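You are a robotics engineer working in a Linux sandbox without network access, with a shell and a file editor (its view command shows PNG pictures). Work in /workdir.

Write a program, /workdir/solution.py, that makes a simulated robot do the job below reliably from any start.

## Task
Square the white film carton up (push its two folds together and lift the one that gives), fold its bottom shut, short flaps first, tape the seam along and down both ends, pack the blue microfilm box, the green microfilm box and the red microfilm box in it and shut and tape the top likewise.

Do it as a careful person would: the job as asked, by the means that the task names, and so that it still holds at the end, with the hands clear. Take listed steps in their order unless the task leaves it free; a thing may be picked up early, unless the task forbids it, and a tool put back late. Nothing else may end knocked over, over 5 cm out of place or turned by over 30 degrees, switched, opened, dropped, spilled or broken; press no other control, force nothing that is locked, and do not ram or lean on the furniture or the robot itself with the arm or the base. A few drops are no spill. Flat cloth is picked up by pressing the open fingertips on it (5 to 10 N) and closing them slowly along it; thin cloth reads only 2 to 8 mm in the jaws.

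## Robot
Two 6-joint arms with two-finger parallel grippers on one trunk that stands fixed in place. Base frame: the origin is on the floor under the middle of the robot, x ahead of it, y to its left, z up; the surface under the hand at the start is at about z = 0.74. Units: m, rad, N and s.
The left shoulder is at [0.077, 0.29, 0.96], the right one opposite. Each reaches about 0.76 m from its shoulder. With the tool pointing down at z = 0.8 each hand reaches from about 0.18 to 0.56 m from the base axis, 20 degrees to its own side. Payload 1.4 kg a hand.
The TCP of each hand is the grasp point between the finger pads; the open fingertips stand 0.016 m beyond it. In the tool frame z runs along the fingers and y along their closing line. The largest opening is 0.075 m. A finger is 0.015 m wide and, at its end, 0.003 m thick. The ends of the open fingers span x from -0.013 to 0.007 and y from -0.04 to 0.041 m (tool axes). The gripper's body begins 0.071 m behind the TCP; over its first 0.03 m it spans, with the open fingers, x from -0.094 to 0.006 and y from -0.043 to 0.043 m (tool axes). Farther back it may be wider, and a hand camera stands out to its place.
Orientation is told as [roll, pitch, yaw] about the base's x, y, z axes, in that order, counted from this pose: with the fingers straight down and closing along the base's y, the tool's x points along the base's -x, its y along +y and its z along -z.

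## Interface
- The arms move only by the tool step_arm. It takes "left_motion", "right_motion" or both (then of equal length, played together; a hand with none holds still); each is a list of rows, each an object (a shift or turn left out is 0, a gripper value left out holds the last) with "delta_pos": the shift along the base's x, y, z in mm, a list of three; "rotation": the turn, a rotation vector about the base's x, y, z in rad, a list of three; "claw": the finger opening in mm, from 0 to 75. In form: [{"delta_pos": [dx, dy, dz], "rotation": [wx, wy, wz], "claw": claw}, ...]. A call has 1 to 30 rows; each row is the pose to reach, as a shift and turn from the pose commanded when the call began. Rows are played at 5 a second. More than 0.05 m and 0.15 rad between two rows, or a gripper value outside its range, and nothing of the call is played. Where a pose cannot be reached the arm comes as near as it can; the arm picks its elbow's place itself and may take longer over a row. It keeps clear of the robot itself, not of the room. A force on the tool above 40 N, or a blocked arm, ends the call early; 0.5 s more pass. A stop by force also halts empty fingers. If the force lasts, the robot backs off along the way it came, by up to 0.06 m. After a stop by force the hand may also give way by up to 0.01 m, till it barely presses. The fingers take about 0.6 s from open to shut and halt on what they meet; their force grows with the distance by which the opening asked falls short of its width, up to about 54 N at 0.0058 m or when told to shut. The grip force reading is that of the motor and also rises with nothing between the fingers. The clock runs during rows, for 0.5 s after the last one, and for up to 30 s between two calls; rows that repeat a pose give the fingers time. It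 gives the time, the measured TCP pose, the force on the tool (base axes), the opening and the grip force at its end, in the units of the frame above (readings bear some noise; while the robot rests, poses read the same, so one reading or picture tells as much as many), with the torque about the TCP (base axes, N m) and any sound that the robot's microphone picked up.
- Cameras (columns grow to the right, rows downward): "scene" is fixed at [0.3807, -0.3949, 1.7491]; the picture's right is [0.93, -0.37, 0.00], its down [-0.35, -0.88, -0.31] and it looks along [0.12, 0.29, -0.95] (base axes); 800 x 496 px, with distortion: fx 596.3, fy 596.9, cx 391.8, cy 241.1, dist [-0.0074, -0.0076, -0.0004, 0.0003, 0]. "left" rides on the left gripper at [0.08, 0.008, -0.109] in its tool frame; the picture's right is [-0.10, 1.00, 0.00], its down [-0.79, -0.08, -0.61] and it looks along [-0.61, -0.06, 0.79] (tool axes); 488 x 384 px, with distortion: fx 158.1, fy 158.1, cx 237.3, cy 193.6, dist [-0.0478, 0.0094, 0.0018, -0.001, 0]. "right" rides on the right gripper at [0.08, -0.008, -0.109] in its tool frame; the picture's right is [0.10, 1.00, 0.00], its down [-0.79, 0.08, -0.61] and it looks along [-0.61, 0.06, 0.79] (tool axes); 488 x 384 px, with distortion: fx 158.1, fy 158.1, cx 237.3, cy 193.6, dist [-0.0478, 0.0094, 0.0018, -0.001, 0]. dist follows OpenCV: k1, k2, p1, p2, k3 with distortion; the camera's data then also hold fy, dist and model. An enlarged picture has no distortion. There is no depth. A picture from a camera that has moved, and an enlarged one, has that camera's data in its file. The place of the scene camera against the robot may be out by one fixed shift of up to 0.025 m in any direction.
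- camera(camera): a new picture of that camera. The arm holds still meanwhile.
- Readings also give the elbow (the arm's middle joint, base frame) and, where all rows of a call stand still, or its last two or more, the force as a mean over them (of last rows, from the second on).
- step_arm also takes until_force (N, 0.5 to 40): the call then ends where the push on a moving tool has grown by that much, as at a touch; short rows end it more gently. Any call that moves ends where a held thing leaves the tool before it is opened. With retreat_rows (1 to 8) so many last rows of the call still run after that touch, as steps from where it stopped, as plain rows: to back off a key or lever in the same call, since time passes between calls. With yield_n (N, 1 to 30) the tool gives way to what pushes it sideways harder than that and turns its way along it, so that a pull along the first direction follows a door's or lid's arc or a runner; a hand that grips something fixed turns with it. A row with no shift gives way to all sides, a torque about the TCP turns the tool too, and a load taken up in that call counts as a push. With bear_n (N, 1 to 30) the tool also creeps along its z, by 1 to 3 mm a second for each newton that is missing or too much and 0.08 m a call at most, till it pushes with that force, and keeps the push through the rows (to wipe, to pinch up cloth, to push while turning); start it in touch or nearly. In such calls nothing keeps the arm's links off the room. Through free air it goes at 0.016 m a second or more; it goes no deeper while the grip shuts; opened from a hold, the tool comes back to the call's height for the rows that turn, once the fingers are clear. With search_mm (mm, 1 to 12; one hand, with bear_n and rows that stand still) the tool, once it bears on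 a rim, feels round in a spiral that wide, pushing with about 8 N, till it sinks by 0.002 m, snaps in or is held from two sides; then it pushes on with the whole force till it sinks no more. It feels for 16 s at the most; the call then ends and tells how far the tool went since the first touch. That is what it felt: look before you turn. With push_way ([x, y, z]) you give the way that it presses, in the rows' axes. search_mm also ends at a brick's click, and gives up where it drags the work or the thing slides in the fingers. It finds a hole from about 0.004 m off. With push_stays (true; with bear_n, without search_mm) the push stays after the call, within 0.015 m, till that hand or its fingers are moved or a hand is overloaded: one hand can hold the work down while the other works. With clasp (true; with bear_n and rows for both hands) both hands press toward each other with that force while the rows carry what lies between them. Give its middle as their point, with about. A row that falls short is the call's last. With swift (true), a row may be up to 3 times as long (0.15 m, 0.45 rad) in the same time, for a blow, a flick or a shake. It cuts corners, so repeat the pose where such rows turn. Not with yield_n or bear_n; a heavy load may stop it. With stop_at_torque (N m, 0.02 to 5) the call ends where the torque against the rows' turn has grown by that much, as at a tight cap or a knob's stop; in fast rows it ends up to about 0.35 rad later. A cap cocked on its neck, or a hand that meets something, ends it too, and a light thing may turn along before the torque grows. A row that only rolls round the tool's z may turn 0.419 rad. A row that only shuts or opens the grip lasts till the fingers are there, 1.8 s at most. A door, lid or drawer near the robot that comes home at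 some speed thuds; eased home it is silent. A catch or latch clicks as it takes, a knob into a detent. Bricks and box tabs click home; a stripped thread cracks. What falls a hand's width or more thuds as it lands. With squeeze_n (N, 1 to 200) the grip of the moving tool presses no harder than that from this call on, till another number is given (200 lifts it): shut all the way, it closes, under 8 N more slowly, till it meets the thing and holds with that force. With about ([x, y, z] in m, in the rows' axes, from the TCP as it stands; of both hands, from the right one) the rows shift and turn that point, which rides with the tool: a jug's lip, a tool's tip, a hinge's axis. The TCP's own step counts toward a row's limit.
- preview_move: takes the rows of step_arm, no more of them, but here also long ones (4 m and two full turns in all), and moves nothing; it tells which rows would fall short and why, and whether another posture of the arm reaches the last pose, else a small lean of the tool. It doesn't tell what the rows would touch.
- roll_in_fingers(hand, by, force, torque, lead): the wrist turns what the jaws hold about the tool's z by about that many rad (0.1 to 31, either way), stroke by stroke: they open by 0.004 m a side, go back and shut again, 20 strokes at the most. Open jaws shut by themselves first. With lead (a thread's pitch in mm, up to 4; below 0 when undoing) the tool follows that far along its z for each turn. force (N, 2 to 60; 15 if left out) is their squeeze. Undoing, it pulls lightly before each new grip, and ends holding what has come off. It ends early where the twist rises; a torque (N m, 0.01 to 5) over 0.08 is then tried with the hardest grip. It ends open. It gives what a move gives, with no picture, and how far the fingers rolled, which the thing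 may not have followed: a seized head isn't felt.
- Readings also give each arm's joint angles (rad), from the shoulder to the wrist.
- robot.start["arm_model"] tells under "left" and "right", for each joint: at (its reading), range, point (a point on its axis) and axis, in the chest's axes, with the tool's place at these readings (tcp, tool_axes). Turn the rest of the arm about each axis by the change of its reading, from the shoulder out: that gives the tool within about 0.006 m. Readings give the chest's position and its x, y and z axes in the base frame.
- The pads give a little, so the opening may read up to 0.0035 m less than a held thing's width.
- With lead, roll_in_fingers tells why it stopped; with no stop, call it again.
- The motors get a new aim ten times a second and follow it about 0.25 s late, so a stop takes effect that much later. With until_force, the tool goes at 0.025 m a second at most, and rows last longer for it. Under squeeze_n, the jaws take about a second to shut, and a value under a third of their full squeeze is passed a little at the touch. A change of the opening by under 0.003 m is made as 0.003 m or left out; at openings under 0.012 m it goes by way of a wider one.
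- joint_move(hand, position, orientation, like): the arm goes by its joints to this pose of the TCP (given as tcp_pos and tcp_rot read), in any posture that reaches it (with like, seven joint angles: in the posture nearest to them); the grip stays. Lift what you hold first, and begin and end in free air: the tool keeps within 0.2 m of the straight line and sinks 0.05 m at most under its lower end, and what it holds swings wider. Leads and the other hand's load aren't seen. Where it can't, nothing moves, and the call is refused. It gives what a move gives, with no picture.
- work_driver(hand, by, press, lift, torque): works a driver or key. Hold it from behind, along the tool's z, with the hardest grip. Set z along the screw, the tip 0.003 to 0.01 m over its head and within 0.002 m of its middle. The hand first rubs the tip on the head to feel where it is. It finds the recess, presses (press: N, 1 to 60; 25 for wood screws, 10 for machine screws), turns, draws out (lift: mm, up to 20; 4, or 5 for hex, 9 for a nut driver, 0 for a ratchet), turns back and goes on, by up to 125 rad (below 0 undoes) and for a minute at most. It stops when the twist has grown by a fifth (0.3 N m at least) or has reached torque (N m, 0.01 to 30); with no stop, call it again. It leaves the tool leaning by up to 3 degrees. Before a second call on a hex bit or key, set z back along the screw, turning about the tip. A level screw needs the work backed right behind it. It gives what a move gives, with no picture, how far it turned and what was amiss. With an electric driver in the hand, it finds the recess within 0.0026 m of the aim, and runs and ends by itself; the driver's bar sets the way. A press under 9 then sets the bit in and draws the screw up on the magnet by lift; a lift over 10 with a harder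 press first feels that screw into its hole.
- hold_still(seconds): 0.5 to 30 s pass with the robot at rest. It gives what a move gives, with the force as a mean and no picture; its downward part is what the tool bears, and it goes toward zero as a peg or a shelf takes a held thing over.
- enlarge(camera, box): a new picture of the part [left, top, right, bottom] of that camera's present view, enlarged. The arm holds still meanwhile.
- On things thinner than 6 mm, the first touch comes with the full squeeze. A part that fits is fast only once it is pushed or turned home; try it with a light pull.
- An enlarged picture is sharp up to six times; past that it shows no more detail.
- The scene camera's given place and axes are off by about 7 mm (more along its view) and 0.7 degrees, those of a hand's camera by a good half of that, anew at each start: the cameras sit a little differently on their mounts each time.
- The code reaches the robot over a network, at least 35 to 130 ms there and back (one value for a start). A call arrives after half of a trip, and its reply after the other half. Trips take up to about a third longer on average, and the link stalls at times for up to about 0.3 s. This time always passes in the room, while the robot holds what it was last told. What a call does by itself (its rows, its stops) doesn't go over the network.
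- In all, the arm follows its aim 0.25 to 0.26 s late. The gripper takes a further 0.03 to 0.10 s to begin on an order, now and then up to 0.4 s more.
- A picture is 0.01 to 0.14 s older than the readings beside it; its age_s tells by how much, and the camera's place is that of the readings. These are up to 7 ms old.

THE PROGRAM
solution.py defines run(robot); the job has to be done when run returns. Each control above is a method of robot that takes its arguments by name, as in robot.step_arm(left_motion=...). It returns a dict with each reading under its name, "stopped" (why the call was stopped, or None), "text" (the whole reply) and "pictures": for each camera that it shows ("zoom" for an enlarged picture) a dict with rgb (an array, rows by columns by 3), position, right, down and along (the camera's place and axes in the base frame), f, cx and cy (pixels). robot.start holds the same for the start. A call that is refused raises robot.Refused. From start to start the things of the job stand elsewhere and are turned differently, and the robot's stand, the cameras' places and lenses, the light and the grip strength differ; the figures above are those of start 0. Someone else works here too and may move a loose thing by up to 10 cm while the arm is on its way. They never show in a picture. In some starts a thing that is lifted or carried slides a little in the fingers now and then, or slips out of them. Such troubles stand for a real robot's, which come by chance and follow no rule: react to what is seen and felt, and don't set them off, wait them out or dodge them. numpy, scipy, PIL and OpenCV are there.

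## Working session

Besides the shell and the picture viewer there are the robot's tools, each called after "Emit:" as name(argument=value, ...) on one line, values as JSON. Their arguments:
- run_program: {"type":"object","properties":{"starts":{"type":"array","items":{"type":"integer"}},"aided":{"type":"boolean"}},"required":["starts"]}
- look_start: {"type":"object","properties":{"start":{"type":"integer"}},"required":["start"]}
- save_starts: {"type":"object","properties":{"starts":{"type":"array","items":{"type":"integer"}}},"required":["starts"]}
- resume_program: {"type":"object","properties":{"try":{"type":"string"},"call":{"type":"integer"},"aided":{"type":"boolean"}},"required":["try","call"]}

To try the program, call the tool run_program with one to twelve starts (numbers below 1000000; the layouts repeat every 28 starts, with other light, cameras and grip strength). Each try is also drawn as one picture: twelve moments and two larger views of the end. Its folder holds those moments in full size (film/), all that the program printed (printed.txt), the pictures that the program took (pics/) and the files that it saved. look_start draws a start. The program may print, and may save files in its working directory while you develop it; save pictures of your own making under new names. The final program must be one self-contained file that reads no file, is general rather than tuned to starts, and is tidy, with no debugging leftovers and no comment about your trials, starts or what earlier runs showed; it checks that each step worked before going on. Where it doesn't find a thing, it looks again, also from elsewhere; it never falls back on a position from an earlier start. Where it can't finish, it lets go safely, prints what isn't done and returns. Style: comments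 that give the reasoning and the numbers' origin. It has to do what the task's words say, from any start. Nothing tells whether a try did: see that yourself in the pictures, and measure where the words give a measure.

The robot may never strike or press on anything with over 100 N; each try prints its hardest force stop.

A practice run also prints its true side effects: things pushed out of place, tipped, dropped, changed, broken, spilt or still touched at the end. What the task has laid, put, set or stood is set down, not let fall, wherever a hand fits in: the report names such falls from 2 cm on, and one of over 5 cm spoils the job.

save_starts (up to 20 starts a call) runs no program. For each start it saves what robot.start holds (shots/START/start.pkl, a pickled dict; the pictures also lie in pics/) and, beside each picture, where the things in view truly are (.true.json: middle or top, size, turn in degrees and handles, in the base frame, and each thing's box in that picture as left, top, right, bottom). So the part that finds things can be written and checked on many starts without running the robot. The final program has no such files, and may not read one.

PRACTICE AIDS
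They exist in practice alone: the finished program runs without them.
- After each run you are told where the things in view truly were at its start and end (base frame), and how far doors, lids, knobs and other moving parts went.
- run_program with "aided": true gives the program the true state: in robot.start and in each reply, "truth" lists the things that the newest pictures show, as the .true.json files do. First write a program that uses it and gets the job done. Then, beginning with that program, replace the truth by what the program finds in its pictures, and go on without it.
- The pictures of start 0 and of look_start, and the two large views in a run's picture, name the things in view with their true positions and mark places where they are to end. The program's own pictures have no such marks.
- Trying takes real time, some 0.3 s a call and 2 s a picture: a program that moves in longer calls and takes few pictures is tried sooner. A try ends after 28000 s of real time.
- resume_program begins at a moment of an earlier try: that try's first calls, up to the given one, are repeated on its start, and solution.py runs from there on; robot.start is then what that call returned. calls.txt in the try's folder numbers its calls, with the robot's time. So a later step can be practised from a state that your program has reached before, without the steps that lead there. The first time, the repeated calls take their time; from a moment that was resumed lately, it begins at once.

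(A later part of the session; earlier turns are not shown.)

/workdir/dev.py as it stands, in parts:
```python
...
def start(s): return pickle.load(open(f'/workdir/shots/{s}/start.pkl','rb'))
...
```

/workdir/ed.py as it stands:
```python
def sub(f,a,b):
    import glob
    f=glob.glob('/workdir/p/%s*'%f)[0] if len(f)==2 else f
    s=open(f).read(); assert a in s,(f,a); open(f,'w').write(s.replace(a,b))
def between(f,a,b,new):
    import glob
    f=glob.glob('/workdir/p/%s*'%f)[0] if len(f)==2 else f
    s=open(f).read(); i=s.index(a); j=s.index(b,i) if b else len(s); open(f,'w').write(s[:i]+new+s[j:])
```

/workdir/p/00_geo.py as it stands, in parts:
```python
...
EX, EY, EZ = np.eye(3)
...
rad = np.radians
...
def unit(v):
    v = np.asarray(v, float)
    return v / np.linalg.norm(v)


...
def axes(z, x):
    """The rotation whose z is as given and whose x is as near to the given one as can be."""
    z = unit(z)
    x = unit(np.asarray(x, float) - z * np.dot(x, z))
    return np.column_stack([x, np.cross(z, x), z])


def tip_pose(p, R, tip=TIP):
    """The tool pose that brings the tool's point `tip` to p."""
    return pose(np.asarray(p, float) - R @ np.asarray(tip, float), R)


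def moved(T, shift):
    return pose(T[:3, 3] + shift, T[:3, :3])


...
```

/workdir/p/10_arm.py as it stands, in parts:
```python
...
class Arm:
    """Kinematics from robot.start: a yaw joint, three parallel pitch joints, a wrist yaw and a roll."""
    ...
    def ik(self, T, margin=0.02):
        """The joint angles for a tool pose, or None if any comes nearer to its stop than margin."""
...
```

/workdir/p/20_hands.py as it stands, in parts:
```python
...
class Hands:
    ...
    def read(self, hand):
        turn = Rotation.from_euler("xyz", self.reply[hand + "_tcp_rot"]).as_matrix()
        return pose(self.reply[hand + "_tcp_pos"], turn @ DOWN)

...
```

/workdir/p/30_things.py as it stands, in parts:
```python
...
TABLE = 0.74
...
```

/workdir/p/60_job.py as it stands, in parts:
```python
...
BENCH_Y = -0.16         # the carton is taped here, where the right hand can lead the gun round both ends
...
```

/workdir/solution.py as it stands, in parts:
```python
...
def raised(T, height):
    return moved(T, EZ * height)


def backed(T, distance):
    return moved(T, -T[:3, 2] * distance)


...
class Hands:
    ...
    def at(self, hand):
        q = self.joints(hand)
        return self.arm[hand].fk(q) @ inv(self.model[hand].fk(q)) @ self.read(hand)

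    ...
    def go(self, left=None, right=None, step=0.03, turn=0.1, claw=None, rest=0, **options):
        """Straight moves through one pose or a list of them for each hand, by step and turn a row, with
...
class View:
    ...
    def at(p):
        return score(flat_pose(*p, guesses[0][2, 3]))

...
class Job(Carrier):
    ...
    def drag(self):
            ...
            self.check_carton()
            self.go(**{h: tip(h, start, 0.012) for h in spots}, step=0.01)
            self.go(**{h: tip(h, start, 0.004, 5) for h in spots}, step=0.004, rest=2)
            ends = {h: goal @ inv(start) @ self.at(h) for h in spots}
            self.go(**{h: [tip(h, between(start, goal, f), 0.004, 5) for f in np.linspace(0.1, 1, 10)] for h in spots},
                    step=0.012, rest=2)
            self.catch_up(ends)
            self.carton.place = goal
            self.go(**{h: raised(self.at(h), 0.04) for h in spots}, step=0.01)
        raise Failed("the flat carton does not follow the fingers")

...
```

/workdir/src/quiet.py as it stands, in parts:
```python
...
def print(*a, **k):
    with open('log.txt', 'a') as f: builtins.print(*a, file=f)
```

```bash
cd /workdir && cat > t35.py <<'E'
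import sys; __name__='x'
exec(open('dry.py').read())
# elbow reserve of the left hand at the end of the drag
for s in (6,20,24,3):
    a=Arm(start(s),'left'); 
    for gx in (0.46,0.53):
        out=[]
        for y,xs,ls in ((0.07,[0.4,0.56,0.6],[0,22,28]),(0.085,[0.38,0.53,0.6],[0,23,28])):
            p=np.array([gx-0.03,BENCH_Y+y,TABLE+0.044]); o=(p-a.point[0])*[1,1,0]; l=rad(np.interp(np.linalg.norm(o),xs,ls))
            T=tip_pose(p,axes(unit(o)*math.sin(l)-EZ*math.cos(l),-o))
            out.append(max([d for d in range(-50,120,2) if a.ik(moved(T,unit(o)*d/1e3),-1) is not None]))
        print(s,gx,out)
E
python3 t35.py; (Q=1 OMP_NUM_THREADS=1 timeout 540 python3 dry.py $(seq -s, 0 2 27) > dry_a.txt 2>&1 &) ; Q=1 OMP_NUM_THREADS=1 timeout 540 python3 dry.py $(seq -s, 1 2 27) > dry_b.txt 2>&1; sleep 15; grep -h "FAIL\|Error" dry_a.txt dry_b.txt | cut -c1-200; wc -l dry_a.txt dry_b.txt; grep -h " 11 fold" dry_a.txt | head -5
```

```text
6 0.46 [30, 58]
6 0.53 [14, 24]
20 0.46 [30, 58]
20 0.53 [14, 24]
24 0.46 [30, 58]
24 0.53 [14, 24]
3 0.46 [30, 58]
3 0.53 [14, 24]
   73 dry_a.txt
   75 dry_b.txt
  148 total
0 11 folding the top shut t=804 cpu=3.2 (11, 4) (14, 4) arms 45 {'l:carton': -5, 'r:carton': -17} 
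2 11 folding the top shut t=809 cpu=3.2 (10, 4) (14, 4) arms 44 {'l:carton': -5, 'r:carton': -17} 
4 11 folding the top shut t=800 cpu=2.9 (10, 4) (14, 4) arms 45 {'l:carton': -5, 'r:carton': -17} 
6 11 folding the top shut t=808 cpu=3.4 (10, 4) (14, 4) arms 45 {'l:carton': -5, 'r:carton': -17} 
8 11 folding the top shut t=821 cpu=3.4 (10, 4) (14, 4) arms 45 {'l:carton': -5, 'r:carton': -17} 
```

```bash
cd /workdir && python3 - <<'E'
from ed import *
sub('60','self.go(**{h: raised(self.at(h), 0.04) for h in spots}, step=0.01)','self.go(**{h: backed(self.at(h), 0.045) for h in spots}, step=0.01)')
E
python3 mk.py final && wc -l solution.py && awk 'length>120' solution.py | wc -l && grep -n "log(\|dev_\|#D\|open(" solution.py; python3 -m pyflakes solution.py 2>/dev/null; cp solution.py old/final_118.py
```

```text
2335 solution.py
0
783:        red, green, blue = np.log(rgb + 6).transpose(2, 0, 1)
```

Emit:
run_program(starts=[174,175,176,177,178,179,180,181,182,183,184,185])

```text
start 174: the program ran to its end; ended at 1219 s after 581 calls; force stops 0; side effects: none; picture: runs/118_start174/film.png
truly, at the start (base frame, m): blue microfilm box middle [0.371, 0.161, 0.789], turned 64.0 degrees; white film carton inside top [0.438, -0.115, 0.828], turned -90.0 degrees; green microfilm box middle [0.546, 0.168, 0.789], turned 91.0 degrees; red microfilm box middle [0.665, 0.073, 0.789], turned 20.0 degrees; white film carton left bottom flap middle [0.393, -0.08, 0.749], turned to 0.0 degrees (shut 90.0, open 0.0); white film carton front bottom flap middle [0.389, -0.115, 0.742], turned to 0.0 degrees (shut 90.0, open 0.0); white film carton back bottom flap middle [0.389, -0.285, 0.752], turned to 0.0 degrees (shut 90.0, open 0.0); white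 film carton left wall middle [0.49, -0.08, 0.749], turned to 2.0 degrees (shut 90.0, open 0.0); white film carton back wall middle [0.49, -0.285, 0.752], turned to 178.0 degrees (shut 90.0, open 0.0); white film carton left top flap middle [0.587, -0.08, 0.749], turned to 0.0 degrees (shut 90.0, open 0.0); white film carton front top flap middle [0.591, -0.115, 0.742], turned to 0.0 degrees (shut 90.0, open 0.0)
truly, at the end (base frame, m): white film carton middle [0.548, -0.154, 0.8], turned -85.0 degrees; red microfilm box middle [0.438, -0.105, 0.796], turned -174.0 degrees; white film carton right top flap middle [0.469, -0.242, 0.854], turned to 90.0 degrees (shut 90.0, open 0.0); white film carton right wall middle [0.473, -0.285, 0.8], turned to 89.3 degrees (shut 90.0, open 0.0); white film carton back top flap middle [0.418, -0.169, 0.858], turned to 90.3 degrees (shut 90.0, open 0.0); white film carton back wall middle [0.375, -0.173, 0.8], turned to 90.7 degrees (shut 90.0, open 0.0); red tape gun middle [0.474, -0.55, 0.769], turned 10.0 degrees; white film carton right bottom flap middle [0.469, -0.242, 0.745], turned to 89.7 degrees (shut 90.0, open 0.0); white film carton front top flap middle [0.505, -0.158, 0.858], turned to 90.2 degrees (shut 90.0, open 0.0); white film carton left top flap middle [0.455, -0.085, 0.854], turned to 90.0 degrees (shut 90.0, open 0.0); white film carton left wall middle [0.45, -0.042, 0.8], turned to 89.3 degrees (shut 90.0, open 0.0)
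truly, parts that move: white film carton left bottom flap turns from 90 (shut) to 0 (open) degrees: 0 at the start, 0 to 101.7 on the way, 89.7 at the end; white film carton front bottom flap turns from 90 (shut) to 0 (open) degrees: 0 at the start, -1.5 to 90.3 on the way, 90 at the end; white film carton back bottom flap turns from 90 (shut) to 0 (open) degrees: 0 at the start, -13.8 to 90.3 on the way, 90 at the end; white film carton left wall turns from 90 (shut) to 0 (open) degrees: 2 at the start, 2 to 133.5 on the way, 89.3 at the end; white film carton back wall turns from 90 (shut) to 0 (open) degrees: 178 at the start, 46.5 to 178 on the way, 90.7 at the end; white film carton left top flap turns from 90 (shut) to 0 (open) degrees: 0 at the start, 0 to 95.2 on the way, 90 at the end; white film carton front top flap turns from 90 (shut) to 0 (open) degrees: 0 at the start, -14.4 to 90.3 on the way, 90.2 at the end; white film carton back top flap turns from 90 (shut) to 0 (open) degrees: 0 at the start, 0 to 90.3 on the way, 90.3 at the end
The carton is packed, shut and taped.

start 175: the program ran to its end; ended at 1276 s after 582 calls; force stops 0; side effects: none; picture: runs/118_start175/film.png
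truly, at the start (base frame, m): white film carton middle [0.368, -0.149, 0.742], turned -72.0 degrees; blue microfilm box middle [0.428, 0.119, 0.789], turned 46.0 degrees; white film carton inside top [0.318, -0.164, 0.828], turned -72.0 degrees; green microfilm box middle [0.315, 0.251, 0.789], turned 166.0 degrees; red microfilm box middle [0.444, 0.231, 0.789], turned 8.0 degrees; white film carton left bottom flap middle [0.264, -0.145, 0.749], turned to 0.0 degrees (shut 90.0, open 0.0); white film carton left wall middle [0.357, -0.115, 0.749], turned to 2.0 degrees (shut 90.0, open 0.0); white film carton front bottom flap middle [0.271, -0.179, 0.742], turned to 0.0 degrees (shut 90.0, open 0.0); white film carton left top flap middle [0.45, -0.086, 0.749], turned to 0.0 degrees (shut 90.0, open 0.0); white film carton front top flap middle [0.464, -0.118, 0.742], turned to 0.0 degrees (shut 90.0, open 0.0); white film carton back bottom flap middle [0.323, -0.341, 0.752], turned to 0.0 degrees (shut 90.0, open 0.0); white film carton back wall middle [0.419, -0.311, 0.752], turned to 178.0 degrees (shut 90.0, open 0.0); white film carton back top flap middle [0.516, -0.28, 0.752], turned to 0.0 degrees (shut 90.0, open 0.0)
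truly, at the end (base frame, m): white film carton middle [0.552, -0.151, 0.8], turned -85.0 degrees; red microfilm box middle [0.447, -0.1, 0.796], turned -175.0 degrees; white film carton right top flap middle [0.471, -0.238, 0.854], turned to 90.0 degrees (shut 90.0, open 0.0); white film carton right wall middle [0.475, -0.281, 0.8], turned to 88.9 degrees (shut 90.0, open 0.0); white film carton back top flap middle [0.422, -0.164, 0.858], turned to 90.3 degrees (shut 90.0, open 0.0); white film carton back wall middle [0.379, -0.168, 0.8], turned to 91.1 degrees (shut 90.0, open 0.0); red tape gun middle [0.47, -0.494, 0.769], turned -5.0 degrees; white film carton front top flap middle [0.509, -0.154, 0.858], turned to 90.2 degrees (shut 90.0, open 0.0); white film carton left top flap middle [0.46, -0.081, 0.854], turned to 90.0 degrees (shut 90.0, open 0.0); white film carton left wall middle [0.456, -0.038, 0.8], turned to 88.9 degrees (shut 90.0, open 0.0)
truly, parts that move: white film carton left bottom flap turns from 90 (shut) to 0 (open) degrees: 0 at the start, 0 to 100.7 on the way, 89.7 at the end; white film carton left wall turns from 90 (shut) to 0 (open) degrees: 2 at the start, 2 to 133.4 on the way, 88.9 at the end; white film carton front bottom flap turns from 90 (shut) to 0 (open) degrees: 0 at the start, -1.5 to 90.3 on the way, 90 at the end; white film carton left top flap turns from 90 (shut) to 0 (open) degrees: 0 at the start, -0.2 to 94 on the way, 90 at the end; white film carton front top flap turns from 90 (shut) to 0 (open) degrees: 0 at the start, -14.6 to 90.3 on the way, 90.2 at the end; white film carton back bottom flap turns from 90 (shut) to 0 (open) degrees: 0 at the start, -14.1 to 90.3 on the way, 90 at the end; white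 film carton back wall turns from 90 (shut) to 0 (open) degrees: 178 at the start, 46.6 to 178 on the way, 91.1 at the end; white film carton back top flap turns from 90 (shut) to 0 (open) degrees: 0 at the start, 0 to 90.3 on the way, 90.3 at the end
The carton is packed, shut and taped.

start 176: the program ran to its end; ended at 1258 s after 581 calls; force stops 0; side effects: none; picture: runs/118_start176/film.png
truly, at the start (base frame, m): white film carton middle [0.41, -0.139, 0.742], turned -84.0 degrees; blue microfilm box middle [0.284, 0.138, 0.789], turned 122.0 degrees; white film carton inside top [0.358, -0.144, 0.828], turned -84.0 degrees; green microfilm box middle [0.419, 0.062, 0.789], turned -99.0 degrees; red microfilm box middle [0.533, 0.108, 0.789], turned 148.0 degrees; white film carton left bottom flap middle [0.309, -0.114, 0.749], turned to 0.0 degrees (shut 90.0, open 0.0); white film carton front bottom flap middle [0.309, -0.149, 0.742], turned to 0.0 degrees (shut 90.0, open 0.0); white film carton left wall middle [0.406, -0.104, 0.749], turned to 2.0 degrees (shut 90.0, open 0.0); white film carton back bottom flap middle [0.327, -0.318, 0.752], turned to 0.0 degrees (shut 90.0, open 0.0); white film carton back wall middle [0.428, -0.307, 0.752], turned to 178.0 degrees (shut 90.0, open 0.0); white film carton left top flap middle [0.503, -0.093, 0.749], turned to 0.0 degrees (shut 90.0, open 0.0); white film carton front top flap middle [0.511, -0.128, 0.742], turned to 0.0 degrees (shut 90.0, open 0.0); white film carton back top flap middle [0.529, -0.297, 0.752], turned to 0.0 degrees (shut 90.0, open 0.0)
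truly, at the end (base frame, m): white film carton middle [0.556, -0.151, 0.8], turned -84.0 degrees; red microfilm box middle [0.448, -0.102, 0.796], turned 7.0 degrees; white film carton right top flap middle [0.478, -0.24, 0.854], turned to 89.9 degrees (shut 90.0, open 0.0); white film carton right wall middle [0.483, -0.283, 0.8], turned to 89.4 degrees (shut 90.0, open 0.0); white film carton back top flap middle [0.426, -0.167, 0.858], turned to 90.2 degrees (shut 90.0, open 0.0); white film carton back wall middle [0.383, -0.172, 0.8], turned to 90.6 degrees (shut 90.0, open 0.0); red tape gun middle [0.375, -0.599, 0.769], turned 11.0 degrees; white film carton front top flap middle [0.513, -0.156, 0.858], turned to 90.1 degrees (shut 90.0, open 0.0); white film carton left top flap middle [0.461, -0.083, 0.854], turned to 89.9 degrees (shut 90.0, open 0.0); white film carton left wall middle [0.456, -0.04, 0.8], turned to 89.4 degrees (shut 90.0, open 0.0)
truly, parts that move: white film carton left bottom flap turns from 90 (shut) to 0 (open) degrees: 0 at the start, 0 to 99.8 on the way, 89.7 at the end; white film carton front bottom flap turns from 90 (shut) to 0 (open) degrees: 0 at the start, -1.5 to 90.3 on the way, 90 at the end; white film carton left wall turns from 90 (shut) to 0 (open) degrees: 2 at the start, 2 to 133 on the way, 89.4 at the end; white film carton back bottom flap turns from 90 (shut) to 0 (open) degrees: 0 at the start, -10.3 to 90.3 on the way, 90 at the end; white film carton back wall turns from 90 (shut) to 0 (open) degrees: 178 at the start, 47 to 178 on the way, 90.6 at the end; white film carton left top flap turns from 90 (shut) to 0 (open) degrees: 0 at the start, -0.1 to 93.9 on the way, 89.9 at the end; white film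 carton front top flap turns from 90 (shut) to 0 (open) degrees: 0 at the start, -14.5 to 90.3 on the way, 90.1 at the end; white film carton back top flap turns from 90 (shut) to 0 (open) degrees: 0 at the start, 0 to 90.3 on the way, 90.2 at the end
The carton is packed, shut and taped.

start 177: the program ran to its end; ended at 1224 s after 576 calls; force stops 0; side effects: none; picture: runs/118_start177/film.png
truly, at the start (base frame, m): blue microfilm box middle [0.477, 0.188, 0.789], turned 98.0 degrees; white film carton inside top [0.46, -0.11, 0.828], turned -86.0 degrees; green microfilm box middle [0.592, 0.159, 0.789], turned 83.0 degrees; red microfilm box middle [0.464, 0.091, 0.789], turned -6.0 degrees; white film carton left bottom flap middle [0.412, -0.078, 0.749], turned to 0.0 degrees (shut 90.0, open 0.0); white film carton front bottom flap middle [0.411, -0.114, 0.742], turned to 0.0 degrees (shut 90.0, open 0.0); white film carton left wall middle [0.509, -0.071, 0.749], turned to 2.0 degrees (shut 90.0, open 0.0); white film carton back bottom flap middle [0.424, -0.283, 0.752], turned to 0.0 degrees (shut 90.0, open 0.0); white film carton back wall middle [0.525, -0.275, 0.752], turned to 178.0 degrees (shut 90.0, open 0.0); white film carton left top flap middle [0.606, -0.063, 0.749], turned to 0.0 degrees (shut 90.0, open 0.0); white film carton front top flap middle [0.613, -0.098, 0.742], turned to 0.0 degrees (shut 90.0, open 0.0)
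truly, at the end (base frame, m): white film carton middle [0.547, -0.159, 0.8], turned -85.0 degrees; red microfilm box middle [0.436, -0.106, 0.796], turned 5.0 degrees; white film carton right top flap middle [0.468, -0.245, 0.854], turned to 90.0 degrees (shut 90.0, open 0.0); white film carton right wall middle [0.471, -0.288, 0.8], turned to 89.8 degrees (shut 90.0, open 0.0); white film carton back top flap middle [0.417, -0.171, 0.858], turned to 90.3 degrees (shut 90.0, open 0.0); white film carton back wall middle [0.374, -0.175, 0.8], turned to 90.2 degrees (shut 90.0, open 0.0); white film carton front top flap middle [0.504, -0.163, 0.858], turned to 90.2 degrees (shut 90.0, open 0.0); red tape gun middle [0.564, -0.472, 0.769], turned 23.0 degrees; white film carton left top flap middle [0.454, -0.088, 0.854], turned to 90.0 degrees (shut 90.0, open 0.0); white film carton left wall middle [0.45, -0.045, 0.8], turned to 89.8 degrees (shut 90.0, open 0.0)
truly, parts that move: white film carton left bottom flap turns from 90 (shut) to 0 (open) degrees: 0 at the start, 0 to 101.6 on the way, 89.7 at the end; white film carton front bottom flap turns from 90 (shut) to 0 (open) degrees: 0 at the start, -1.4 to 90.3 on the way, 90 at the end; white film carton left wall turns from 90 (shut) to 0 (open) degrees: 2 at the start, 2 to 133.7 on the way, 89.8 at the end; white film carton back bottom flap turns from 90 (shut) to 0 (open) degrees: 0 at the start, -14.2 to 90.3 on the way, 90 at the end; white film carton back wall turns from 90 (shut) to 0 (open) degrees: 178 at the start, 46.3 to 178 on the way, 90.2 at the end; white film carton left top flap turns from 90 (shut) to 0 (open) degrees: 0 at the start, 0 to 95.3 on the way, 90 at the end; white film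 carton front top flap turns from 90 (shut) to 0 (open) degrees: 0 at the start, -14 to 90.3 on the way, 90.2 at the end; white film carton back top flap turns from 90 (shut) to 0 (open) degrees: 0 at the start, 0 to 90.3 on the way, 90.3 at the end
The carton is packed, shut and taped.

start 178: the program ran to its end; ended at 1229 s after 584 calls; force stops 0; side effects: none; picture: runs/118_start178/film.png
truly, at the start (base frame, m): white film carton middle [0.466, -0.175, 0.742], turned -88.0 degrees; blue microfilm box middle [0.377, 0.208, 0.789], turned -123.0 degrees; white film carton inside top [0.414, -0.177, 0.828], turned -88.0 degrees; green microfilm box middle [0.453, 0.039, 0.789], turned 6.0 degrees; red microfilm box middle [0.596, 0.201, 0.789], turned 44.0 degrees; white film carton left bottom flap middle [0.367, -0.144, 0.749], turned to 0.0 degrees (shut 90.0, open 0.0); white film carton front bottom flap middle [0.365, -0.179, 0.742], turned to 0.0 degrees (shut 90.0, open 0.0); white film carton left wall middle [0.465, -0.14, 0.749], turned to 2.0 degrees (shut 90.0, open 0.0); white film carton back bottom flap middle [0.371, -0.349, 0.752], turned to 0.0 degrees (shut 90.0, open 0.0); white film carton left top flap middle [0.562, -0.137, 0.749], turned to 0.0 degrees (shut 90.0, open 0.0); white film carton front top flap middle [0.567, -0.171, 0.742], turned to 0.0 degrees (shut 90.0, open 0.0); white film carton back wall middle [0.473, -0.345, 0.752], turned to 178.0 degrees (shut 90.0, open 0.0)
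truly, at the end (base frame, m): white film carton middle [0.562, -0.147, 0.8], turned -85.0 degrees; red microfilm box middle [0.453, -0.096, 0.796], turned -175.0 degrees; white film carton right top flap middle [0.482, -0.234, 0.854], turned to 90.0 degrees (shut 90.0, open 0.0); white film carton right wall middle [0.486, -0.277, 0.8], turned to 89.2 degrees (shut 90.0, open 0.0); white film carton back top flap middle [0.432, -0.16, 0.858], turned to 90.3 degrees (shut 90.0, open 0.0); white film carton back wall middle [0.389, -0.164, 0.8], turned to 90.8 degrees (shut 90.0, open 0.0); white film carton front top flap middle [0.519, -0.151, 0.858], turned to 90.2 degrees (shut 90.0, open 0.0); red tape gun middle [0.545, -0.579, 0.769], turned 32.0 degrees; white film carton left top flap middle [0.47, -0.077, 0.854], turned to 90.0 degrees (shut 90.0, open 0.0); white film carton left wall middle [0.465, -0.034, 0.8], turned to 89.2 degrees (shut 90.0, open 0.0)
truly, parts that move: white film carton left bottom flap turns from 90 (shut) to 0 (open) degrees: 0 at the start, 0 to 100.9 on the way, 89.7 at the end; white film carton front bottom flap turns from 90 (shut) to 0 (open) degrees: 0 at the start, -1.5 to 90.3 on the way, 90 at the end; white film carton left wall turns from 90 (shut) to 0 (open) degrees: 2 at the start, 2 to 133.2 on the way, 89.2 at the end; white film carton back bottom flap turns from 90 (shut) to 0 (open) degrees: 0 at the start, -14 to 90.3 on the way, 90 at the end; white film carton left top flap turns from 90 (shut) to 0 (open) degrees: 0 at the start, -0.4 to 95.1 on the way, 90 at the end; white film carton front top flap turns from 90 (shut) to 0 (open) degrees: 0 at the start, -14.1 to 90.3 on the way, 90.2 at the end; white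 film carton back wall turns from 90 (shut) to 0 (open) degrees: 178 at the start, 46.8 to 178 on the way, 90.8 at the end; white film carton back top flap turns from 90 (shut) to 0 (open) degrees: 0 at the start, 0 to 90.3 on the way, 90.3 at the end
The carton is packed, shut and taped.

start 179: the program ran to its end; ended at 1273 s after 593 calls; force stops 0; side effects: none; picture: runs/118_start179/film.png
truly, at the start (base frame, m): blue microfilm box middle [0.456, 0.03, 0.789], turned 70.0 degrees; white film carton inside top [0.472, -0.204, 0.828], turned -94.0 degrees; green microfilm box middle [0.337, 0.16, 0.789], turned 85.0 degrees; red microfilm box middle [0.553, 0.153, 0.789], turned 163.0 degrees; white film carton left bottom flap middle [0.43, -0.165, 0.749], turned to 0.0 degrees (shut 90.0, open 0.0); white film carton front bottom flap middle [0.423, -0.2, 0.742], turned to 0.0 degrees (shut 90.0, open 0.0); white film carton left wall middle [0.527, -0.172, 0.749], turned to 2.0 degrees (shut 90.0, open 0.0); white film carton back bottom flap middle [0.41, -0.369, 0.752], turned to 0.0 degrees (shut 90.0, open 0.0); white film carton back wall middle [0.511, -0.377, 0.752], turned to 178.0 degrees (shut 90.0, open 0.0); white film carton left top flap middle [0.624, -0.18, 0.749], turned to 0.0 degrees (shut 90.0, open 0.0); white film carton front top flap middle [0.625, -0.215, 0.742], turned to 0.0 degrees (shut 90.0, open 0.0)
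truly, at the end (base frame, m): white film carton middle [0.546, -0.181, 0.8], turned -87.0 degrees; red microfilm box middle [0.445, -0.126, 0.796], turned 2.0 degrees; white film carton right top flap middle [0.465, -0.262, 0.854], turned to 90.0 degrees (shut 90.0, open 0.0); white film carton right wall middle [0.466, -0.305, 0.8], turned to 91.5 degrees (shut 90.0, open 0.0); white film carton back top flap middle [0.415, -0.184, 0.858], turned to 90.3 degrees (shut 90.0, open 0.0); white film carton back wall middle [0.372, -0.186, 0.8], turned to 88.5 degrees (shut 90.0, open 0.0); white film carton front top flap middle [0.502, -0.183, 0.858], turned to 90.2 degrees (shut 90.0, open 0.0); white film carton left top flap middle [0.453, -0.105, 0.854], turned to 90.0 degrees (shut 90.0, open 0.0); red tape gun middle [0.515, -0.624, 0.769], turned 32.0 degrees; white film carton left wall middle [0.451, -0.062, 0.8], turned to 91.5 degrees (shut 90.0, open 0.0)
truly, parts that move: white film carton left bottom flap turns from 90 (shut) to 0 (open) degrees: 0 at the start, 0 to 103.2 on the way, 89.7 at the end; white film carton front bottom flap turns from 90 (shut) to 0 (open) degrees: 0 at the start, -1.5 to 90.3 on the way, 90 at the end; white film carton left wall turns from 90 (shut) to 0 (open) degrees: 2 at the start, 2 to 133.3 on the way, 91.5 at the end; white film carton back bottom flap turns from 90 (shut) to 0 (open) degrees: 0 at the start, -13.3 to 90.3 on the way, 90 at the end; white film carton back wall turns from 90 (shut) to 0 (open) degrees: 178 at the start, 46.7 to 178 on the way, 88.5 at the end; white film carton left top flap turns from 90 (shut) to 0 (open) degrees: 0 at the start, 0 to 95 on the way, 90 at the end; white film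 carton front top flap turns from 90 (shut) to 0 (open) degrees: 0 at the start, -14.4 to 90.3 on the way, 90.2 at the end; white film carton back top flap turns from 90 (shut) to 0 (open) degrees: 0 at the start, 0 to 90.3 on the way, 90.3 at the end
The carton is packed, shut and taped.

start 180: the program ran to its end; ended at 1222 s after 578 calls; force stops 0; side effects: none; picture: runs/118_start180/film.png
truly, at the start (base frame, m): blue microfilm box middle [0.313, 0.127, 0.789], turned 71.0 degrees; white film carton inside top [0.394, -0.129, 0.828], turned -94.0 degrees; green microfilm box middle [0.504, 0.075, 0.789], turned 73.0 degrees; red microfilm box middle [0.3, 0.021, 0.789], turned 179.0 degrees; white film carton left bottom flap middle [0.351, -0.091, 0.749], turned to 0.0 degrees (shut 90.0, open 0.0); white film carton front bottom flap middle [0.345, -0.126, 0.742], turned to 0.0 degrees (shut 90.0, open 0.0); white film carton left wall middle [0.449, -0.097, 0.749], turned to 2.0 degrees (shut 90.0, open 0.0); white film carton back bottom flap middle [0.334, -0.295, 0.752], turned to 0.0 degrees (shut 90.0, open 0.0); white film carton right bottom flap middle [0.335, -0.33, 0.745], turned to -0.0 degrees (shut 90.0, open 0.0); white film carton back wall middle [0.435, -0.302, 0.752], turned to 178.0 degrees (shut 90.0, open 0.0); white film carton left top flap middle [0.546, -0.104, 0.749], turned to 0.0 degrees (shut 90.0, open 0.0); white film carton right wall middle [0.433, -0.337, 0.745], turned to 2.0 degrees (shut 90.0, open 0.0); white film carton front top flap middle [0.547, -0.139, 0.742], turned to 0.0 degrees (shut 90.0, open 0.0); white film carton back top flap middle [0.536, -0.309, 0.752], turned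 to 0.0 degrees (shut 90.0, open 0.0)
truly, at the end (base frame, m): white film carton middle [0.558, -0.153, 0.8], turned -85.0 degrees; red microfilm box middle [0.451, -0.102, 0.796], turned -175.0 degrees; white film carton right top flap middle [0.478, -0.239, 0.854], turned to 90.0 degrees (shut 90.0, open 0.0); white film carton right wall middle [0.482, -0.282, 0.8], turned to 89.5 degrees (shut 90.0, open 0.0); white film carton back top flap middle [0.428, -0.166, 0.858], turned to 90.3 degrees (shut 90.0, open 0.0); white film carton back wall middle [0.385, -0.169, 0.8], turned to 90.5 degrees (shut 90.0, open 0.0); white film carton front top flap middle [0.515, -0.157, 0.858], turned to 90.0 degrees (shut 90.0, open 0.0); red tape gun middle [0.471, -0.639, 0.769], turned 19.0 degrees; white film carton left top flap middle [0.465, -0.083, 0.854], turned to 90.0 degrees (shut 90.0, open 0.0); white film carton left wall middle [0.461, -0.04, 0.8], turned to 89.5 degrees (shut 90.0, open 0.0)
truly, parts that move: white film carton left bottom flap turns from 90 (shut) to 0 (open) degrees: 0 at the start, 0 to 99.8 on the way, 89.7 at the end; white film carton front bottom flap turns from 90 (shut) to 0 (open) degrees: 0 at the start, -1.5 to 90.3 on the way, 90 at the end; white film carton left wall turns from 90 (shut) to 0 (open) degrees: 2 at the start, 2 to 132.8 on the way, 89.5 at the end; white film carton back bottom flap turns from 90 (shut) to 0 (open) degrees: 0 at the start, -13.8 to 90.3 on the way, 90.1 at the end; white film carton right bottom flap turns from 90 (shut) to 0 (open) degrees: -0 at the start, -0 to 101.9 on the way, 89.9 at the end; white film carton back wall turns from 90 (shut) to 0 (open) degrees: 178 at the start,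 47.2 to 178 on the way, 90.5 at the end; white film carton left top flap turns from 90 (shut) to 0 (open) degrees: 0 at the start, 0 to 93.6 on the way, 90 at the end; white film carton right wall turns from 90 (shut) to 0 (open) degrees: 2 at the start, 2 to 89.5 on the way, 89.5 at the end
The carton is packed, shut and taped.

start 181: the program ran to its end; ended at 1237 s after 577 calls; force stops 0; side effects: none; picture: runs/118_start181/film.png
truly, at the start (base frame, m): blue microfilm box middle [0.422, 0.045, 0.789], turned -108.0 degrees; white film carton inside top [0.423, -0.189, 0.828], turned -75.0 degrees; green microfilm box middle [0.566, 0.087, 0.789], turned -91.0 degrees; red microfilm box middle [0.665, 0.041, 0.789], turned -72.0 degrees; white film carton left bottom flap middle [0.37, -0.167, 0.749], turned to 0.0 degrees (shut 90.0, open 0.0); white film carton front bottom flap middle [0.375, -0.202, 0.742], turned to 0.0 degrees (shut 90.0, open 0.0); white film carton left wall middle [0.464, -0.142, 0.749], turned to 2.0 degrees (shut 90.0, open 0.0); white film carton back bottom flap middle [0.419, -0.366, 0.752], turned to 0.0 degrees (shut 90.0, open 0.0); white film carton left top flap middle [0.559, -0.117, 0.749], turned to 0.0 degrees (shut 90.0, open 0.0); white film carton front top flap middle [0.571, -0.15, 0.742], turned to 0.0 degrees (shut 90.0, open 0.0); white film carton back wall middle [0.517, -0.34, 0.752], turned to 178.0 degrees (shut 90.0, open 0.0); white film carton back top flap middle [0.615, -0.314, 0.752], turned to 0.0 degrees (shut 90.0, open 0.0)
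truly, at the end (base frame, m): white film carton middle [0.542, -0.175, 0.8], turned -86.0 degrees; red microfilm box middle [0.434, -0.12, 0.796], turned 4.0 degrees; white film carton right top flap middle [0.461, -0.259, 0.854], turned to 90.0 degrees (shut 90.0, open 0.0); white film carton right wall middle [0.464, -0.302, 0.8], turned to 90.1 degrees (shut 90.0, open 0.0); white film carton back top flap middle [0.412, -0.183, 0.858], turned to 90.3 degrees (shut 90.0, open 0.0); white film carton back wall middle [0.369, -0.186, 0.8], turned to 89.9 degrees (shut 90.0, open 0.0); white film carton front top flap middle [0.499, -0.178, 0.858], turned to 90.1 degrees (shut 90.0, open 0.0); white film carton left top flap middle [0.45, -0.102, 0.854], turned to 90.0 degrees (shut 90.0, open 0.0); white film carton left wall middle [0.447, -0.059, 0.8], turned to 90.1 degrees (shut 90.0, open 0.0)
truly, parts that move: white film carton left bottom flap turns from 90 (shut) to 0 (open) degrees: 0 at the start, 0 to 101.1 on the way, 89.7 at the end; white film carton front bottom flap turns from 90 (shut) to 0 (open) degrees: 0 at the start, -1.5 to 90.3 on the way, 90 at the end; white film carton left wall turns from 90 (shut) to 0 (open) degrees: 2 at the start, 2 to 133.8 on the way, 90.1 at the end; white film carton back bottom flap turns from 90 (shut) to 0 (open) degrees: 0 at the start, -14 to 90.3 on the way, 90 at the end; white film carton left top flap turns from 90 (shut) to 0 (open) degrees: 0 at the start, 0 to 94.6 on the way, 90 at the end; white film carton front top flap turns from 90 (shut) to 0 (open) degrees: 0 at the start, -14.3 to 90.3 on the way, 90.1 at the end; white film carton back wall turns from 90 (shut) to 0 (open) degrees: 178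 at the start, 46.2 to 178 on the way, 89.9 at the end; white film carton back top flap turns from 90 (shut) to 0 (open) degrees: 0 at the start, 0 to 90.3 on the way, 90.3 at the end
The carton is packed, shut and taped.

start 182: the program ran to its end; ended at 1210 s after 578 calls; force stops 0; side effects: none; picture: runs/118_start182/film.png
truly, at the start (base frame, m): blue microfilm box middle [0.426, 0.233, 0.789], turned -90.0 degrees; white film carton inside top [0.491, -0.071, 0.828], turned -106.0 degrees; green microfilm box middle [0.674, 0.22, 0.789], turned -40.0 degrees; red microfilm box middle [0.55, 0.204, 0.789], turned 105.0 degrees; white film carton front bottom flap middle [0.444, -0.057, 0.742], turned to 0.0 degrees (shut 90.0, open 0.0); white film carton left bottom flap middle [0.457, -0.025, 0.749], turned to 0.0 degrees (shut 90.0, open 0.0); white film carton back bottom flap middle [0.398, -0.221, 0.752], turned to 0.0 degrees (shut 90.0, open 0.0); white film carton right bottom flap middle [0.392, -0.256, 0.745], turned to -0.0 degrees (shut 90.0, open 0.0); white film carton left wall middle [0.551, -0.051, 0.749], turned to 2.0 degrees (shut 90.0, open 0.0); white film carton back wall middle [0.495, -0.248, 0.752], turned to 178.0 degrees (shut 90.0, open 0.0)
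truly, at the end (base frame, m): white film carton middle [0.55, -0.165, 0.8], turned -86.0 degrees; red microfilm box middle [0.448, -0.109, 0.796], turned -176.0 degrees; white film carton right top flap middle [0.468, -0.251, 0.854], turned to 90.0 degrees (shut 90.0, open 0.0); white film carton right wall middle [0.472, -0.294, 0.8], turned to 89.1 degrees (shut 90.0, open 0.0); white film carton back top flap middle [0.42, -0.176, 0.858], turned to 90.3 degrees (shut 90.0, open 0.0); white film carton back wall middle [0.377, -0.179, 0.8], turned to 90.9 degrees (shut 90.0, open 0.0); red tape gun middle [0.507, -0.492, 0.769], turned -14.0 degrees; white film carton front top flap middle [0.507, -0.168, 0.858], turned to 90.2 degrees (shut 90.0, open 0.0); white film carton left top flap middle [0.459, -0.094, 0.854], turned to 90.0 degrees (shut 90.0, open 0.0); white film carton left wall middle [0.455, -0.051, 0.8], turned to 89.1 degrees (shut 90.0, open 0.0)
truly, parts that move: white film carton front bottom flap turns from 90 (shut) to 0 (open) degrees: 0 at the start, -0.3 to 90.3 on the way, 90 at the end; white film carton left bottom flap turns from 90 (shut) to 0 (open) degrees: 0 at the start, 0 to 103.4 on the way, 89.7 at the end; white film carton back bottom flap turns from 90 (shut) to 0 (open) degrees: 0 at the start, -13.5 to 90.3 on the way, 90 at the end; white film carton right bottom flap turns from 90 (shut) to 0 (open) degrees: -0 at the start, -0 to 103.8 on the way, 89.7 at the end; white film carton left wall turns from 90 (shut) to 0 (open) degrees: 2 at the start, 2 to 134 on the way, 89.1 at the end; white film carton back wall turns from 90 (shut) to 0 (open) degrees: 178 at the start, 46 to 178 on the way, 90.9 at the end; white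 film carton back top flap turns from 90 (shut) to 0 (open) degrees: 0 at the start, 0 to 90.3 on the way, 90.3 at the end; white film carton left top flap turns from 90 (shut) to 0 (open) degrees: 0 at the start, -1 to 95.5 on the way, 90 at the end
The carton is packed, shut and taped.

start 183: the program ran to its end; ended at 1232 s after 581 calls; force stops 0; side effects: none; picture: runs/118_start183/film.png
truly, at the start (base frame, m): blue microfilm box middle [0.449, 0.213, 0.789], turned 163.0 degrees; white film carton inside top [0.388, -0.164, 0.828], turned -102.0 degrees; green microfilm box middle [0.494, 0.057, 0.789], turned 91.0 degrees; red microfilm box middle [0.356, 0.07, 0.789], turned -162.0 degrees; white film carton left bottom flap middle [0.351, -0.12, 0.749], turned to 0.0 degrees (shut 90.0, open 0.0); white film carton front bottom flap middle [0.34, -0.153, 0.742], turned to 0.0 degrees (shut 90.0, open 0.0); white film carton left wall middle [0.446, -0.141, 0.749], turned to 2.0 degrees (shut 90.0, open 0.0); white film carton back bottom flap middle [0.304, -0.319, 0.752], turned to 0.0 degrees (shut 90.0, open 0.0); white film carton back wall middle [0.403, -0.341, 0.752], turned to 178.0 degrees (shut 90.0, open 0.0); white film carton left top flap middle [0.542, -0.161, 0.749], turned to 0.0 degrees (shut 90.0, open 0.0); white film carton front top flap middle [0.538, -0.197, 0.742], turned to 0.0 degrees (shut 90.0, open 0.0); white film carton back top flap middle [0.502, -0.363, 0.752], turned to 0.0 degrees (shut 90.0, open 0.0)
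truly, at the end (base frame, m): white film carton middle [0.555, -0.16, 0.8], turned -84.0 degrees; red microfilm box middle [0.452, -0.109, 0.796], turned 6.0 degrees; white film carton right top flap middle [0.477, -0.246, 0.854], turned to 90.0 degrees (shut 90.0, open 0.0); white film carton right wall middle [0.481, -0.289, 0.8], turned to 90.4 degrees (shut 90.0, open 0.0); white film carton back top flap middle [0.425, -0.172, 0.858], turned to 90.3 degrees (shut 90.0, open 0.0); white film carton back wall middle [0.382, -0.177, 0.8], turned to 89.6 degrees (shut 90.0, open 0.0); white film carton front top flap middle [0.512, -0.164, 0.858], turned to 90.1 degrees (shut 90.0, open 0.0); red tape gun middle [0.415, -0.629, 0.769], turned 11.0 degrees; white film carton left top flap middle [0.46, -0.09, 0.854], turned to 90.0 degrees (shut 90.0, open 0.0); white film carton left wall middle [0.456, -0.047, 0.8], turned to 90.4 degrees (shut 90.0, open 0.0)
truly, parts that move: white film carton left bottom flap turns from 90 (shut) to 0 (open) degrees: 0 at the start, 0 to 103.3 on the way, 89.7 at the end; white film carton front bottom flap turns from 90 (shut) to 0 (open) degrees: 0 at the start, -1.5 to 90.3 on the way, 90 at the end; white film carton left wall turns from 90 (shut) to 0 (open) degrees: 2 at the start, 2 to 133.9 on the way, 90.4 at the end; white film carton back bottom flap turns from 90 (shut) to 0 (open) degrees: 0 at the start, -9.6 to 90.3 on the way, 90 at the end; white film carton back wall turns from 90 (shut) to 0 (open) degrees: 178 at the start, 46.1 to 178 on the way, 89.6 at the end; white film carton left top flap turns from 90 (shut) to 0 (open) degrees: 0 at the start, 0 to 95.5 on the way, 90 at the end; white film carton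 front top flap turns from 90 (shut) to 0 (open) degrees: 0 at the start, -13.9 to 90.3 on the way, 90.1 at the end; white film carton back top flap turns from 90 (shut) to 0 (open) degrees: 0 at the start, -0.1 to 90.3 on the way, 90.3 at the end
The carton is packed, shut and taped.

start 184: the program ran to its end; ended at 1227 s after 576 calls; force stops 0; side effects: none; picture: runs/118_start184/film.png
truly, at the start (base frame, m): white film carton middle [0.413, -0.063, 0.742], turned -85.0 degrees; blue microfilm box middle [0.476, 0.282, 0.789], turned 83.0 degrees; white film carton inside top [0.361, -0.067, 0.828], turned -85.0 degrees; green microfilm box middle [0.288, 0.125, 0.789], turned 18.0 degrees; red microfilm box middle [0.371, 0.252, 0.789], turned 146.0 degrees; white film carton left bottom flap middle [0.312, -0.036, 0.749], turned to 0.0 degrees (shut 90.0, open 0.0); white film carton front bottom flap middle [0.312, -0.072, 0.742], turned to 0.0 degrees (shut 90.0, open 0.0); white film carton left wall middle [0.409, -0.028, 0.749], turned to 2.0 degrees (shut 90.0, open 0.0); white film carton back bottom flap middle [0.327, -0.241, 0.752], turned to 0.0 degrees (shut 90.0, open 0.0); white film carton left top flap middle [0.506, -0.019, 0.749], turned to 0.0 degrees (shut 90.0, open 0.0); white film carton front top flap middle [0.513, -0.054, 0.742], turned to 0.0 degrees (shut 90.0, open 0.0); white film carton back wall middle [0.428, -0.232, 0.752], turned to 178.0 degrees (shut 90.0, open 0.0); white film carton back top flap middle [0.529, -0.223, 0.752], turned to 0.0 degrees (shut 90.0, open 0.0)
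truly, at the end (base frame, m): white film carton middle [0.542, -0.175, 0.8], turned -85.0 degrees; red microfilm box middle [0.436, -0.126, 0.796], turned -174.0 degrees; white film carton right top flap middle [0.463, -0.26, 0.854], turned to 90.0 degrees (shut 90.0, open 0.0); red tape gun middle [0.408, -0.445, 0.769], turned 27.0 degrees; white film carton right wall middle [0.466, -0.303, 0.8], turned to 90.6 degrees (shut 90.0, open 0.0); white film carton back top flap middle [0.412, -0.184, 0.858], turned to 90.3 degrees (shut 90.0, open 0.0); white film carton back wall middle [0.369, -0.188, 0.8], turned to 89.4 degrees (shut 90.0, open 0.0); white film carton front top flap middle [0.499, -0.178, 0.858], turned to 90.1 degrees (shut 90.0, open 0.0); white film carton left top flap middle [0.448, -0.103, 0.854], turned to 90.0 degrees (shut 90.0, open 0.0); white film carton left wall middle [0.444, -0.06, 0.8], turned to 90.6 degrees (shut 90.0, open 0.0)
truly, parts that move: white film carton left bottom flap turns from 90 (shut) to 0 (open) degrees: 0 at the start, 0 to 102.3 on the way, 89.7 at the end; white film carton front bottom flap turns from 90 (shut) to 0 (open) degrees: 0 at the start, -0.9 to 90.3 on the way, 90 at the end; white film carton left wall turns from 90 (shut) to 0 (open) degrees: 2 at the start, 2 to 133.8 on the way, 90.6 at the end; white film carton back bottom flap turns from 90 (shut) to 0 (open) degrees: 0 at the start, -10.2 to 90.3 on the way, 90 at the end; white film carton left top flap turns from 90 (shut) to 0 (open) degrees: 0 at the start, -0.1 to 95 on the way, 90 at the end; white film carton front top flap turns from 90 (shut) to 0 (open) degrees: 0 at the start, -13.4 to 90.3 on the way, 90.1 at the end; white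 film carton back wall turns from 90 (shut) to 0 (open) degrees: 178 at the start, 46.2 to 178 on the way, 89.4 at the end; white film carton back top flap turns from 90 (shut) to 0 (open) degrees: 0 at the start, -0.2 to 90.3 on the way, 90.3 at the end
The carton is packed, shut and taped.

start 185: the program ran to its end; ended at 1192 s after 572 calls; force stops 0; side effects: none; picture: runs/118_start185/film.png
truly, at the start (base frame, m): blue microfilm box middle [0.399, 0.298, 0.789], turned 108.0 degrees; white film carton inside top [0.411, -0.033, 0.828], turned -98.0 degrees; green microfilm box middle [0.367, 0.154, 0.789], turned 35.0 degrees; red microfilm box middle [0.536, 0.299, 0.789], turned -79.0 degrees; white film carton front bottom flap middle [0.362, -0.025, 0.742], turned to 0.0 degrees (shut 90.0, open 0.0); white film carton left bottom flap middle [0.371, 0.009, 0.749], turned to 0.0 degrees (shut 90.0, open 0.0); white film carton back bottom flap middle [0.338, -0.194, 0.752], turned to 0.0 degrees (shut 90.0, open 0.0); white film carton left wall middle [0.468, -0.005, 0.749], turned to 2.0 degrees (shut 90.0, open 0.0); white film carton back wall middle [0.438, -0.208, 0.752], turned to 178.0 degrees (shut 90.0, open 0.0); white film carton left top flap middle [0.564, -0.02, 0.749], turned to 0.0 degrees (shut 90.0, open 0.0); white film carton front top flap middle [0.563, -0.055, 0.742], turned to 0.0 degrees (shut 90.0, open 0.0); white film carton back top flap middle [0.538, -0.223, 0.752], turned to 0.0 degrees (shut 90.0, open 0.0)
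truly, at the end (base frame, m): white film carton middle [0.543, -0.163, 0.8], turned -86.0 degrees; red microfilm box middle [0.436, -0.11, 0.796], turned 5.0 degrees; white film carton right top flap middle [0.462, -0.25, 0.854], turned to 90.0 degrees (shut 90.0, open 0.0); white film carton right wall middle [0.466, -0.293, 0.8], turned to 88.9 degrees (shut 90.0, open 0.0); white film carton back top flap middle [0.413, -0.177, 0.858], turned to 90.3 degrees (shut 90.0, open 0.0); white film carton back wall middle [0.37, -0.18, 0.8], turned to 91.1 degrees (shut 90.0, open 0.0); red tape gun middle [0.476, -0.416, 0.769], turned -2.0 degrees; white film carton front top flap middle [0.5, -0.167, 0.858], turned to 90.1 degrees (shut 90.0, open 0.0); white film carton left top flap middle [0.452, -0.093, 0.854], turned to 90.0 degrees (shut 90.0, open 0.0); white film carton left wall middle [0.447, -0.05, 0.8], turned to 88.9 degrees (shut 90.0, open 0.0)
truly, parts that move: white film carton front bottom flap turns from 90 (shut) to 0 (open) degrees: 0 at the start, -1 to 90.3 on the way, 90 at the end; white film carton left bottom flap turns from 90 (shut) to 0 (open) degrees: 0 at the start, 0 to 102.7 on the way, 89.7 at the end; white film carton back bottom flap turns from 90 (shut) to 0 (open) degrees: 0 at the start, -11.8 to 90.3 on the way, 90 at the end; white film carton left wall turns from 90 (shut) to 0 (open) degrees: 2 at the start, 2 to 133.5 on the way, 88.9 at the end; white film carton back wall turns from 90 (shut) to 0 (open) degrees: 178 at the start, 46.5 to 178 on the way, 91.1 at the end; white film carton left top flap turns from 90 (shut) to 0 (open) degrees: 0 at the start, 0 to 95.3 on the way, 90 at the end; white film carton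 front top flap turns from 90 (shut) to 0 (open) degrees: 0 at the start, -14.4 to 90.3 on the way, 90.1 at the end; white film carton back top flap turns from 90 (shut) to 0 (open) degrees: 0 at the start, 0 to 90.3 on the way, 90.3 at the end
The carton is packed, shut and taped.
```

```bash
cd /workdir; cmp solution.py old/final_118.py && echo same; ls runs | tail -15; ls runs/118_start174; ls runs/118_start174/film; ls runs/118_start174/pics | wc -l; cat runs/118_start174/printed.txt; head -20 runs/118_start174/calls.txt
```

```text
same
117_start171
117_start172
117_start173
118_start174
118_start175
118_start176
118_start177
118_start178
118_start179
118_start180
118_start181
118_start182
118_start183
118_start184
118_start185
calls.txt
film
film.png
pics
printed.txt
solution.py
00_0s.png
01_72s.png
02_129s.png
03_292s.png
04_407s.png
05_531s.png
06_712s.png
07_807s.png
08_892s.png
09_954s.png
10_1048s.png
11_1219s.png
212
The carton is packed, shut and taped.
1 3.6 s step_arm
2 8.8 s step_arm
3 8.9 s camera
4 9.3 s camera
5 12.1 s step_arm
6 20.0 s step_arm
7 23.4 s step_arm
8 24.4 s hold_still
9 24.5 s camera
10 24.6 s camera
11 27.9 s step_arm
12 29.0 s hold_still
13 29.0 s camera
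14 29.2 s camera
15 32.6 s step_arm
16 33.7 s hold_still
17 33.8 s camera
18 33.9 s camera
19 37.0 s step_arm
20 38.0 s hold_still
```

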